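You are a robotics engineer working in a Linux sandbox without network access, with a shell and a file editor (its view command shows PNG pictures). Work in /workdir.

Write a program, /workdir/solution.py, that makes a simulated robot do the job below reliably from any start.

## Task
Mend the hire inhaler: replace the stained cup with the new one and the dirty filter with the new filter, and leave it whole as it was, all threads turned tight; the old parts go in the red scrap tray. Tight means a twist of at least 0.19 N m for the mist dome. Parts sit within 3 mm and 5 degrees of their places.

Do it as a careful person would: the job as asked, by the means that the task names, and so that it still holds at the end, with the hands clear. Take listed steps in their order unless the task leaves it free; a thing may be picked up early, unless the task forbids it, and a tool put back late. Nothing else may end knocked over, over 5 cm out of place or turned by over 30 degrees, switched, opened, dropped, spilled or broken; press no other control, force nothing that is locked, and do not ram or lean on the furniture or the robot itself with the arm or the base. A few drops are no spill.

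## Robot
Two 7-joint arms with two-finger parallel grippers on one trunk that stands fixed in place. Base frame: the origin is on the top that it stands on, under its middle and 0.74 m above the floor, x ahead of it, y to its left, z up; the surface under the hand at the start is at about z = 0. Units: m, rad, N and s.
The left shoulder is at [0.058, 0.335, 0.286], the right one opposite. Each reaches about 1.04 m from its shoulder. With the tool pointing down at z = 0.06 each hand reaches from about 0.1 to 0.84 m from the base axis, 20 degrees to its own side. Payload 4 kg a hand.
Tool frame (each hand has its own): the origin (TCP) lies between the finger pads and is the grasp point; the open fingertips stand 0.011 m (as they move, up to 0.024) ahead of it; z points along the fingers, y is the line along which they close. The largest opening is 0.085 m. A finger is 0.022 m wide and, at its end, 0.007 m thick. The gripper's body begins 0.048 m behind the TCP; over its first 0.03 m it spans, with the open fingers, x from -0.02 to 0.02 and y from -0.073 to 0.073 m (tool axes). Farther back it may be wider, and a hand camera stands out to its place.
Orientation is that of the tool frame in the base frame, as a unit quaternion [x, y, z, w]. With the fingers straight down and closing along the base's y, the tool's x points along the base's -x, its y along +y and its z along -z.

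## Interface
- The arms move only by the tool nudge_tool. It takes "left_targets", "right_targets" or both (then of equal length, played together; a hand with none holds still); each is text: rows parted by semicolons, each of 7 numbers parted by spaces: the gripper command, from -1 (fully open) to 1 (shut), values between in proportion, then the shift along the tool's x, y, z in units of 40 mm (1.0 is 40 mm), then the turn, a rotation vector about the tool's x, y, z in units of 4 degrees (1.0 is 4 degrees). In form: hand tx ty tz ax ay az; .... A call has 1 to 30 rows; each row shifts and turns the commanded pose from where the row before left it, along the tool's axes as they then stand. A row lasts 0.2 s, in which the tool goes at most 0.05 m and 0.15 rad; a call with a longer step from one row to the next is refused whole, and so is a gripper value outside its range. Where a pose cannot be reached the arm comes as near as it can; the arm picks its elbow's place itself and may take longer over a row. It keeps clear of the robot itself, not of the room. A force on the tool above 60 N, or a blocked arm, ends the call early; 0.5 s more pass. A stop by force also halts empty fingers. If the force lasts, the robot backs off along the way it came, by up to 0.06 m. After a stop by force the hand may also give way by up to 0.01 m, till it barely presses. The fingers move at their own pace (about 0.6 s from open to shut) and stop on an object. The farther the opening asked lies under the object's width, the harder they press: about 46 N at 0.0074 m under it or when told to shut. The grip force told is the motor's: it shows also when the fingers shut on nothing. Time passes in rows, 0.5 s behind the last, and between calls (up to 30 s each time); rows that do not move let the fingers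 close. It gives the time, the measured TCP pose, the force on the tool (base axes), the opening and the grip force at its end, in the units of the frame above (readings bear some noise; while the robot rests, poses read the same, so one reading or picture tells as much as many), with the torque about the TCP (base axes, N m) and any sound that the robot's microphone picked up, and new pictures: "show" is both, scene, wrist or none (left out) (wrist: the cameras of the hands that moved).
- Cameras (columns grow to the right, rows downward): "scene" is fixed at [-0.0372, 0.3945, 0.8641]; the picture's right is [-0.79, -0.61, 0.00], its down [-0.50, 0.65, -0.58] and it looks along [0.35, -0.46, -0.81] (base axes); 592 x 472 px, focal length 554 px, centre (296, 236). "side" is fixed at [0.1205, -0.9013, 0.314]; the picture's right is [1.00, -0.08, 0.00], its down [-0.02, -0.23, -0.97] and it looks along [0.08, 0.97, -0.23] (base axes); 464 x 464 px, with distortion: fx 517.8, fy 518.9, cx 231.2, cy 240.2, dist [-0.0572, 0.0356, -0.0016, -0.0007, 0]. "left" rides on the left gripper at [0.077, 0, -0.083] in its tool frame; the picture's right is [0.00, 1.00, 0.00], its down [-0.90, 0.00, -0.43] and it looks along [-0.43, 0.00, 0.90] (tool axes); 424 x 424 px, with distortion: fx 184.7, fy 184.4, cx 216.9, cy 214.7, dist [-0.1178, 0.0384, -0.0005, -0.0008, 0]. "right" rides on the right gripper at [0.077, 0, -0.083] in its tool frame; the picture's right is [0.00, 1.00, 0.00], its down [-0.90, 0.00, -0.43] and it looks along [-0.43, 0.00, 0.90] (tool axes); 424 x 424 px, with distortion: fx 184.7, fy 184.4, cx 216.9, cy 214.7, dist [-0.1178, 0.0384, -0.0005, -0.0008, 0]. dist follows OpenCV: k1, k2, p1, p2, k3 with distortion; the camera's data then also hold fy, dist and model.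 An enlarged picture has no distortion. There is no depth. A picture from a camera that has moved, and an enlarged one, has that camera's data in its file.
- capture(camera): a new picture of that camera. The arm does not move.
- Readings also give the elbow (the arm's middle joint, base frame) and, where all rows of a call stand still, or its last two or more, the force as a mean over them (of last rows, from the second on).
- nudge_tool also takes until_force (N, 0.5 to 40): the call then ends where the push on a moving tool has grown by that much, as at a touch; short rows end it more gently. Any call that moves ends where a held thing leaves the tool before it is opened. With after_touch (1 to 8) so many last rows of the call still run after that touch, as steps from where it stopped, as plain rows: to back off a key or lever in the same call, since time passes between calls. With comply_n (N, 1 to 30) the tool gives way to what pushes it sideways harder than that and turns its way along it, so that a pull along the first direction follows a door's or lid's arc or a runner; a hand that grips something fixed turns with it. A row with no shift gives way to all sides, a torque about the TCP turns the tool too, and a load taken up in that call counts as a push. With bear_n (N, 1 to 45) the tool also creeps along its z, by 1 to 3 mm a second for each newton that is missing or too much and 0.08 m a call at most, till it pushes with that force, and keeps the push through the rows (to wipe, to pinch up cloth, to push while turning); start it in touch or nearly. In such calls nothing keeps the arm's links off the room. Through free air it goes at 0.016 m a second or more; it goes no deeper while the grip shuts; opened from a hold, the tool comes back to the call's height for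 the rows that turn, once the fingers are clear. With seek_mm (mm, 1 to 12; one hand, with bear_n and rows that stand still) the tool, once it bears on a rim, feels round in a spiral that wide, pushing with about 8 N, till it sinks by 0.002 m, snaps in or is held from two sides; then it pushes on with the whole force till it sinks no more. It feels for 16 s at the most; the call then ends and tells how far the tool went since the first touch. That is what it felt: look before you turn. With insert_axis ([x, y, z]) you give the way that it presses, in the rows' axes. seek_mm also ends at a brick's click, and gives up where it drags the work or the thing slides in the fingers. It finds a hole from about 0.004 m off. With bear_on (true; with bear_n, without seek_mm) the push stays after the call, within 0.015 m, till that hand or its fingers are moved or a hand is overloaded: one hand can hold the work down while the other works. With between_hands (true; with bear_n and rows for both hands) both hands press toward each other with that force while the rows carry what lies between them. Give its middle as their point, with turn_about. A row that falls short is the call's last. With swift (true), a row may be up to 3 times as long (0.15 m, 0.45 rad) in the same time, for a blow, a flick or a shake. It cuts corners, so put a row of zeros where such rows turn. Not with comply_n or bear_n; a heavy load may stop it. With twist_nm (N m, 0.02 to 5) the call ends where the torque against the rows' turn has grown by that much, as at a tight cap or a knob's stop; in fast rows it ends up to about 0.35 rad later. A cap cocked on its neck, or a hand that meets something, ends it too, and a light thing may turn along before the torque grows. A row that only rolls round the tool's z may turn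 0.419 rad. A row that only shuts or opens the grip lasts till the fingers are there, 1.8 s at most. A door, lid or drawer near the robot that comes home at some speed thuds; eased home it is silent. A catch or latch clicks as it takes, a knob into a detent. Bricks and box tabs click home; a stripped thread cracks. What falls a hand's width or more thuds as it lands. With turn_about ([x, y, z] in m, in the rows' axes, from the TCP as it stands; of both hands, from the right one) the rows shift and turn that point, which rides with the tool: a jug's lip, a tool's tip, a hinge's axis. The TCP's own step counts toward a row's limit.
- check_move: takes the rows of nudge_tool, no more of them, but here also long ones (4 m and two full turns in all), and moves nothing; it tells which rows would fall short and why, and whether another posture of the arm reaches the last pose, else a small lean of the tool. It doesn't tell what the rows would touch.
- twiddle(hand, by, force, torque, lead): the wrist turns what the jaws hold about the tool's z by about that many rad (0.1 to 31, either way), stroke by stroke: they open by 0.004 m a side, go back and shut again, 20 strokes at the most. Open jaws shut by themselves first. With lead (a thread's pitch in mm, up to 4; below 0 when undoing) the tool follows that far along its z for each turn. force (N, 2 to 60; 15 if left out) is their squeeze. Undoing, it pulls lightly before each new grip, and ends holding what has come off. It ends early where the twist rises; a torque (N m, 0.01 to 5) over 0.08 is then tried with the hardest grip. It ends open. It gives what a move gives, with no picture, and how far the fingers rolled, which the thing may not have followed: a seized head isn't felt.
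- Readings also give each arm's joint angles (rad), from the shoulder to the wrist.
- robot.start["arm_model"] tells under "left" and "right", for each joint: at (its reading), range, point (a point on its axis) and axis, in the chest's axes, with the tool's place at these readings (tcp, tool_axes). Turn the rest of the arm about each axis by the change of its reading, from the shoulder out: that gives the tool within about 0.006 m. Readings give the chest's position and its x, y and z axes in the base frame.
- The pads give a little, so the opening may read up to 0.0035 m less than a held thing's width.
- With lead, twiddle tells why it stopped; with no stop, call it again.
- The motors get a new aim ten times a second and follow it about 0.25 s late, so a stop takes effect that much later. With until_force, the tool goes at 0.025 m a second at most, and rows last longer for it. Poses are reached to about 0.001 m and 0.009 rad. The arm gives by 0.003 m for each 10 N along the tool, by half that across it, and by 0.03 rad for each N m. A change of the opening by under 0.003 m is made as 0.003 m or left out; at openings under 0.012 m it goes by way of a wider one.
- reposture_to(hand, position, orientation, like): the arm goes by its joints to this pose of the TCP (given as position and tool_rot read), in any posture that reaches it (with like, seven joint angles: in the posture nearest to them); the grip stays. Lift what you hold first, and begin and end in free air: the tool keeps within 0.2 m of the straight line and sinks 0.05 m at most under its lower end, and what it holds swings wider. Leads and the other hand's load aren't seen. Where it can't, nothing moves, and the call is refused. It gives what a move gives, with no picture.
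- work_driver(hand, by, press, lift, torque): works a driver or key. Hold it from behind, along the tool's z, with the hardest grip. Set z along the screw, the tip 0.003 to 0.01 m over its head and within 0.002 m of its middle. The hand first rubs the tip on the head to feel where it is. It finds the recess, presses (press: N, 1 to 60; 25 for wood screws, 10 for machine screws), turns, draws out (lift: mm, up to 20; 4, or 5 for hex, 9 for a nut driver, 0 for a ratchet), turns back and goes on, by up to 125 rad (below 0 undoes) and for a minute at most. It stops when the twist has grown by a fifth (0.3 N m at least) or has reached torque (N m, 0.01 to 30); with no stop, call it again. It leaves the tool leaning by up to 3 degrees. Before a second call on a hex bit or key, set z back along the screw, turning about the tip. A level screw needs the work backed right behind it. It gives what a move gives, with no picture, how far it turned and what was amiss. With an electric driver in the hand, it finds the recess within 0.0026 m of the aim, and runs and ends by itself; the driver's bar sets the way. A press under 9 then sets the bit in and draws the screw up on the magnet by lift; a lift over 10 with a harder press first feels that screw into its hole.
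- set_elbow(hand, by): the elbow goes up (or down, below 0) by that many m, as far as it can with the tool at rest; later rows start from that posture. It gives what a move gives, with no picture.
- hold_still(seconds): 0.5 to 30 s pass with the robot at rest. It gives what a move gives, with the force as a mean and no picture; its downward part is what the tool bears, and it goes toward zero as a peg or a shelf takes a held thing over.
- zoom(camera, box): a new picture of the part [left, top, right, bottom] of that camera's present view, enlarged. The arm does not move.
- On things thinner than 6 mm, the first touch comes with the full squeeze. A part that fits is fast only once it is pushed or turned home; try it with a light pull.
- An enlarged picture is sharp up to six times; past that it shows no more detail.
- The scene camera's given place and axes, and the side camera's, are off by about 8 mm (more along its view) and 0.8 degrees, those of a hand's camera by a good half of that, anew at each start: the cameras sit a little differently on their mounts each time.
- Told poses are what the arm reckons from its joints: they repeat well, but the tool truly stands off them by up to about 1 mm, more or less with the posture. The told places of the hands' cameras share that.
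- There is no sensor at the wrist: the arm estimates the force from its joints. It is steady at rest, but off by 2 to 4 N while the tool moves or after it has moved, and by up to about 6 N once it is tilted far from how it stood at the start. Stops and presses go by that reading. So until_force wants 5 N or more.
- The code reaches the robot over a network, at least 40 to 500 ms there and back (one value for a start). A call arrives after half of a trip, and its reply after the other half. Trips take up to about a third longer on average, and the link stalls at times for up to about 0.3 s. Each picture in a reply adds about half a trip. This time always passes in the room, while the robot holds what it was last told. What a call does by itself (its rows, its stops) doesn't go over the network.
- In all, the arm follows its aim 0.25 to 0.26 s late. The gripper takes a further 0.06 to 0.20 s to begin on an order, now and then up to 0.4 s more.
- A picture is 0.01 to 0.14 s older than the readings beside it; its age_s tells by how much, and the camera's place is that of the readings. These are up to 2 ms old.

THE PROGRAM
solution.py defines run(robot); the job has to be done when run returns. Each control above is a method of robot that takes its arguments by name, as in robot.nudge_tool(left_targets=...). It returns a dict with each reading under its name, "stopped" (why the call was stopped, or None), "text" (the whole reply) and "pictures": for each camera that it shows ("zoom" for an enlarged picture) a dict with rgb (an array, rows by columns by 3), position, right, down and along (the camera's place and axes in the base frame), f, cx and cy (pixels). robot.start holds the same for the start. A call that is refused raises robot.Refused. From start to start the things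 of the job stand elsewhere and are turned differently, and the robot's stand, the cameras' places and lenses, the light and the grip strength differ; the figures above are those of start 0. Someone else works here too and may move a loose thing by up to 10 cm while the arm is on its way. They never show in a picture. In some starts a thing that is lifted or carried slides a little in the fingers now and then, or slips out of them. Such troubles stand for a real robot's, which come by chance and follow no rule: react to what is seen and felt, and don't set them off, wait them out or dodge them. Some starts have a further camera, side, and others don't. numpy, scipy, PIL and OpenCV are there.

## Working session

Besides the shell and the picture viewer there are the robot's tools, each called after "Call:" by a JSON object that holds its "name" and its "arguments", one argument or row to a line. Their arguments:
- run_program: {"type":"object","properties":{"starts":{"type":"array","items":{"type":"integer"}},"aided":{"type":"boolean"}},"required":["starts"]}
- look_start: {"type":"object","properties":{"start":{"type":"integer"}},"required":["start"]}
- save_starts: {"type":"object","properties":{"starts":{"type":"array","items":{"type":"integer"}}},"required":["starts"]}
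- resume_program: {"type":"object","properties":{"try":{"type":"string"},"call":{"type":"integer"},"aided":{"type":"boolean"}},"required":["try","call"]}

Start 0 reads:
t: 0.0
left_position: [0.4956, 0.2235, 0.2887]
left_tool_rot: [0.0, 1.0, 0.0, 0.001]
left_ft_force: [0.0, 0.0, 0.1]
left_torque: [0.0, 0.01, -0.02]
left_opening: 0.0853
left_gripper_force: 0.1
left_joint angles: [-0.387, 0.541, -1.028, 1.463, 0.466, 1.398, 2.484]
left_elbow: [0.253, 0.4181, 0.649]
right_position: [0.4393, -0.1342, 0.3268]
right_tool_rot: [-0.002, 1.0, -0.001, -0.001]
right_ft_force: [0.1, 0.1, 0.0]
right_torque: [0.01, -0.01, 0.02]
right_opening: 0.0853
right_gripper_force: 0.0
right_joint angles: [0.0, 0.36, -0.689, 1.44, 0.227, 1.426, 2.454]
right_elbow: [0.204, -0.3371, 0.6811]
chest position: [-0.0001, 0.0, 0.2858]
chest axes: [[1.0, -0.0001, 0.0], [0.0001, 1.0, 0.0], [0.0, 0.0, 1.0]]
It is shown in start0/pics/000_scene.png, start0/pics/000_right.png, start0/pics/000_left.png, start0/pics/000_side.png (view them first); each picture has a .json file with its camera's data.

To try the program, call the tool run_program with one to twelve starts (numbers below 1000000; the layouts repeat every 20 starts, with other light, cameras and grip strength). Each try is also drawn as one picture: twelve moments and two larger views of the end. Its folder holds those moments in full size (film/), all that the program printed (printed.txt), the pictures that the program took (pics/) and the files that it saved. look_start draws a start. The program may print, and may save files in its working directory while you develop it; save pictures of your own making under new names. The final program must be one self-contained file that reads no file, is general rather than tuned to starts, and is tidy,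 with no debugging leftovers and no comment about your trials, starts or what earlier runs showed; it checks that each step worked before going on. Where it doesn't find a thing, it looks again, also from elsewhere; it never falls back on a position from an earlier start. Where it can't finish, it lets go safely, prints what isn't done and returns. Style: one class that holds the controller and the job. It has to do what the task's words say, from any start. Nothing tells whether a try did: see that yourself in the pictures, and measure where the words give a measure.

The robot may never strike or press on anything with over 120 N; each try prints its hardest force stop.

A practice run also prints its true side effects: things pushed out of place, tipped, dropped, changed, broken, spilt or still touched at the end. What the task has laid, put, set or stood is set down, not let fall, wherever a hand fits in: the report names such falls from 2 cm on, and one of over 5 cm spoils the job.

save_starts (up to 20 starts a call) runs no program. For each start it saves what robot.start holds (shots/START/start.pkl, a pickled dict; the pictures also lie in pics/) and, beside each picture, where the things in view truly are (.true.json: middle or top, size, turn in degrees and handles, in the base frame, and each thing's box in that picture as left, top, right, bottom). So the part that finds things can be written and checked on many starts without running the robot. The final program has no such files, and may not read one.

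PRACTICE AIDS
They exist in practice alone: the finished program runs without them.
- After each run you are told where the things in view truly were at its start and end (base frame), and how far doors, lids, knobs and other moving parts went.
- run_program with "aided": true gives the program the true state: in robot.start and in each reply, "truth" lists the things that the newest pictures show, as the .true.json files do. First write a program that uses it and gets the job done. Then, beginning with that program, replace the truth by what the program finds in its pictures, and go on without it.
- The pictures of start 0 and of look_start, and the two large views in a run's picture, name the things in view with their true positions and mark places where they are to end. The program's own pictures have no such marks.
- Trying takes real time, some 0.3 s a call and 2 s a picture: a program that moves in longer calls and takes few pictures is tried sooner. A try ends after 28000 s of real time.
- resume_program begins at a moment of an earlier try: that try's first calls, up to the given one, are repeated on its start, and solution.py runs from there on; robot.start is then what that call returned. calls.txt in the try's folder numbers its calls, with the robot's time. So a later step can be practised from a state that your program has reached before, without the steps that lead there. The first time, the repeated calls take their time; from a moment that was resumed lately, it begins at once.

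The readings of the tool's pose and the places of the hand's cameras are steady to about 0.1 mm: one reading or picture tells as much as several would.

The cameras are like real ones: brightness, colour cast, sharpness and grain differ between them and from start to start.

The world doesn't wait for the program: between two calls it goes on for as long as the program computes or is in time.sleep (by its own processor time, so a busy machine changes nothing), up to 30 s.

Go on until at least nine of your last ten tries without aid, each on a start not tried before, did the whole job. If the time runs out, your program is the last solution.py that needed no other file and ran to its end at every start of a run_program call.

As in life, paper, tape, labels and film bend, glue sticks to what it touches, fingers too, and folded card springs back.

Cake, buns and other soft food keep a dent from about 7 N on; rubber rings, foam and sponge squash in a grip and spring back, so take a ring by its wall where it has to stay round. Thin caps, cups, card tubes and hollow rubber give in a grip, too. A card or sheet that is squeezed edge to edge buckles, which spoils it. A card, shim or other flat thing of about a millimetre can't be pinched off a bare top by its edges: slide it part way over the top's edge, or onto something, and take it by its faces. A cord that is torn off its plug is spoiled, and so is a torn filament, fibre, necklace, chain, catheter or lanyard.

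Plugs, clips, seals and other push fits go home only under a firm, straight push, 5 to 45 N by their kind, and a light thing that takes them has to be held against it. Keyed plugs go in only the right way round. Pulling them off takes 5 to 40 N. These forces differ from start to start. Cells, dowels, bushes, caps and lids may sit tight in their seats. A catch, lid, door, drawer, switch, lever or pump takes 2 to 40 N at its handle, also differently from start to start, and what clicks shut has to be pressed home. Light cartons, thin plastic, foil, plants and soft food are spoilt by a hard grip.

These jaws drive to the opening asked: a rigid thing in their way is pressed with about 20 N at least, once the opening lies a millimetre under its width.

```bash
cd /workdir; ls -laR . | head -50; cat start0/pics/*.json
```

```text
.:
total 16
drwxr-xr-x  4 agent agent 4096 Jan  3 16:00 .
drwxr-xr-x 22 root  root  4096 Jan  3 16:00 ..
drwxr-xr-x  2 agent agent 4096 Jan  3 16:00 pics
drwxr-xr-x  3 agent agent 4096 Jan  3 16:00 start0

./pics:
total 8
drwxr-xr-x 2 agent agent 4096 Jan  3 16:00 .
drwxr-xr-x 4 agent agent 4096 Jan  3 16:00 ..

./start0:
total 12
drwxr-xr-x 3 agent agent 4096 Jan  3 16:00 .
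drwxr-xr-x 4 agent agent 4096 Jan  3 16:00 ..
drwxr-xr-x 2 agent agent 4096 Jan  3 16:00 pics

./start0/pics:
total 1180
drwxr-xr-x 2 agent agent   4096 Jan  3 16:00 .
drwxr-xr-x 3 agent agent   4096 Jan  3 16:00 ..
-rw-r--r-- 1 agent agent    276 Jan  1  1970 000_left.json
-rw-r--r-- 1 agent agent 245222 Jan  1  1970 000_left.png
-rw-r--r-- 1 agent agent    277 Jan  1  1970 000_right.json
-rw-r--r-- 1 agent agent 241939 Jan  1  1970 000_right.png
-rw-r--r-- 1 agent agent    198 Jan  1  1970 000_scene.json
-rw-r--r-- 1 agent agent 387102 Jan  1  1970 000_scene.png
-rw-r--r-- 1 agent agent    277 Jan  1  1970 000_side.json
-rw-r--r-- 1 agent agent 299700 Jan  1  1970 000_side.png
{"position": [0.4186, 0.2237, 0.3713], "right": [-0.0006, 1.0, -0.0008], "down": [0.9021, 0.001, 0.4315], "along": [0.4315, -0.0005, -0.9021], "f": 184.7, "cx": 216.9, "cy": 214.7, "fy": 184.4, "dist": [-0.1178, 0.0384, -0.0005, -0.0008, 0], "model": "radial", "age_s": 0.039}{"position": [0.3628, -0.1333, 0.4097], "right": [-0.0025, 1.0, -0.0017], "down": [0.9034, 0.003, 0.4286], "along": [0.4286, -0.0005, -0.9034], "f": 184.7, "cx": 216.9, "cy": 214.7, "fy": 184.4, "dist": [-0.1178, 0.0384, -0.0005, -0.0008, 0], "model": "radial", "age_s": 0.038}{"position": [-0.0372, 0.3945, 0.8641], "right": [-0.7939, -0.6081, 0.0], "down": [-0.4951, 0.6463, -0.5807], "along": [0.3531, -0.461, -0.8141], "f": 554.1, "cx": 296.0, "cy": 236.0, "age_s": 0.03}{"position": [0.1205, -0.9013, 0.314], "right": [0.997, -0.0771, 0.0], "down": [-0.0176, -0.2274, -0.9736], "along": [0.0751, 0.9707, -0.2281], "f": 517.8, "cx": 231.2, "cy": 240.2, "fy": 518.9, "dist": [-0.0572, 0.0356, -0.0016, -0.0007, 0], "model": "radial", "age_s": 0.028}
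```

View /workdir/start0/pics/000_scene.png

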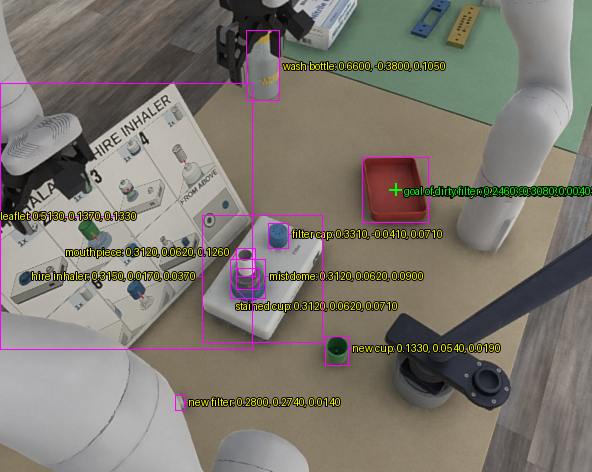

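View /workdir/start0/pics/000_right.png

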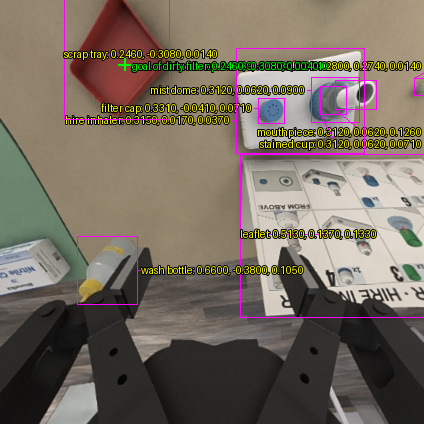

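View /workdir/start0/pics/000_left.png

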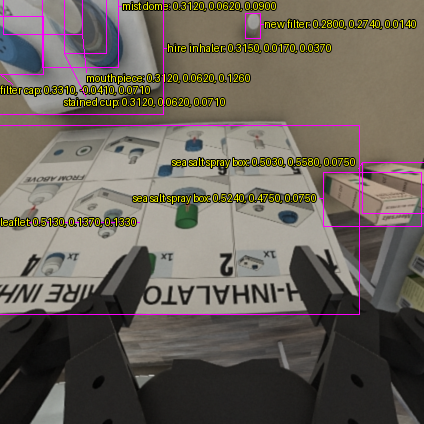

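View /workdir/start0/pics/000_side.png

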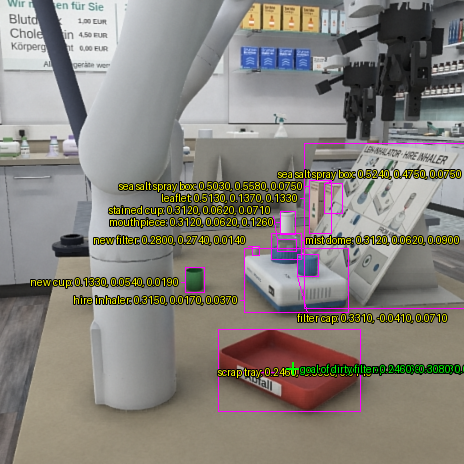

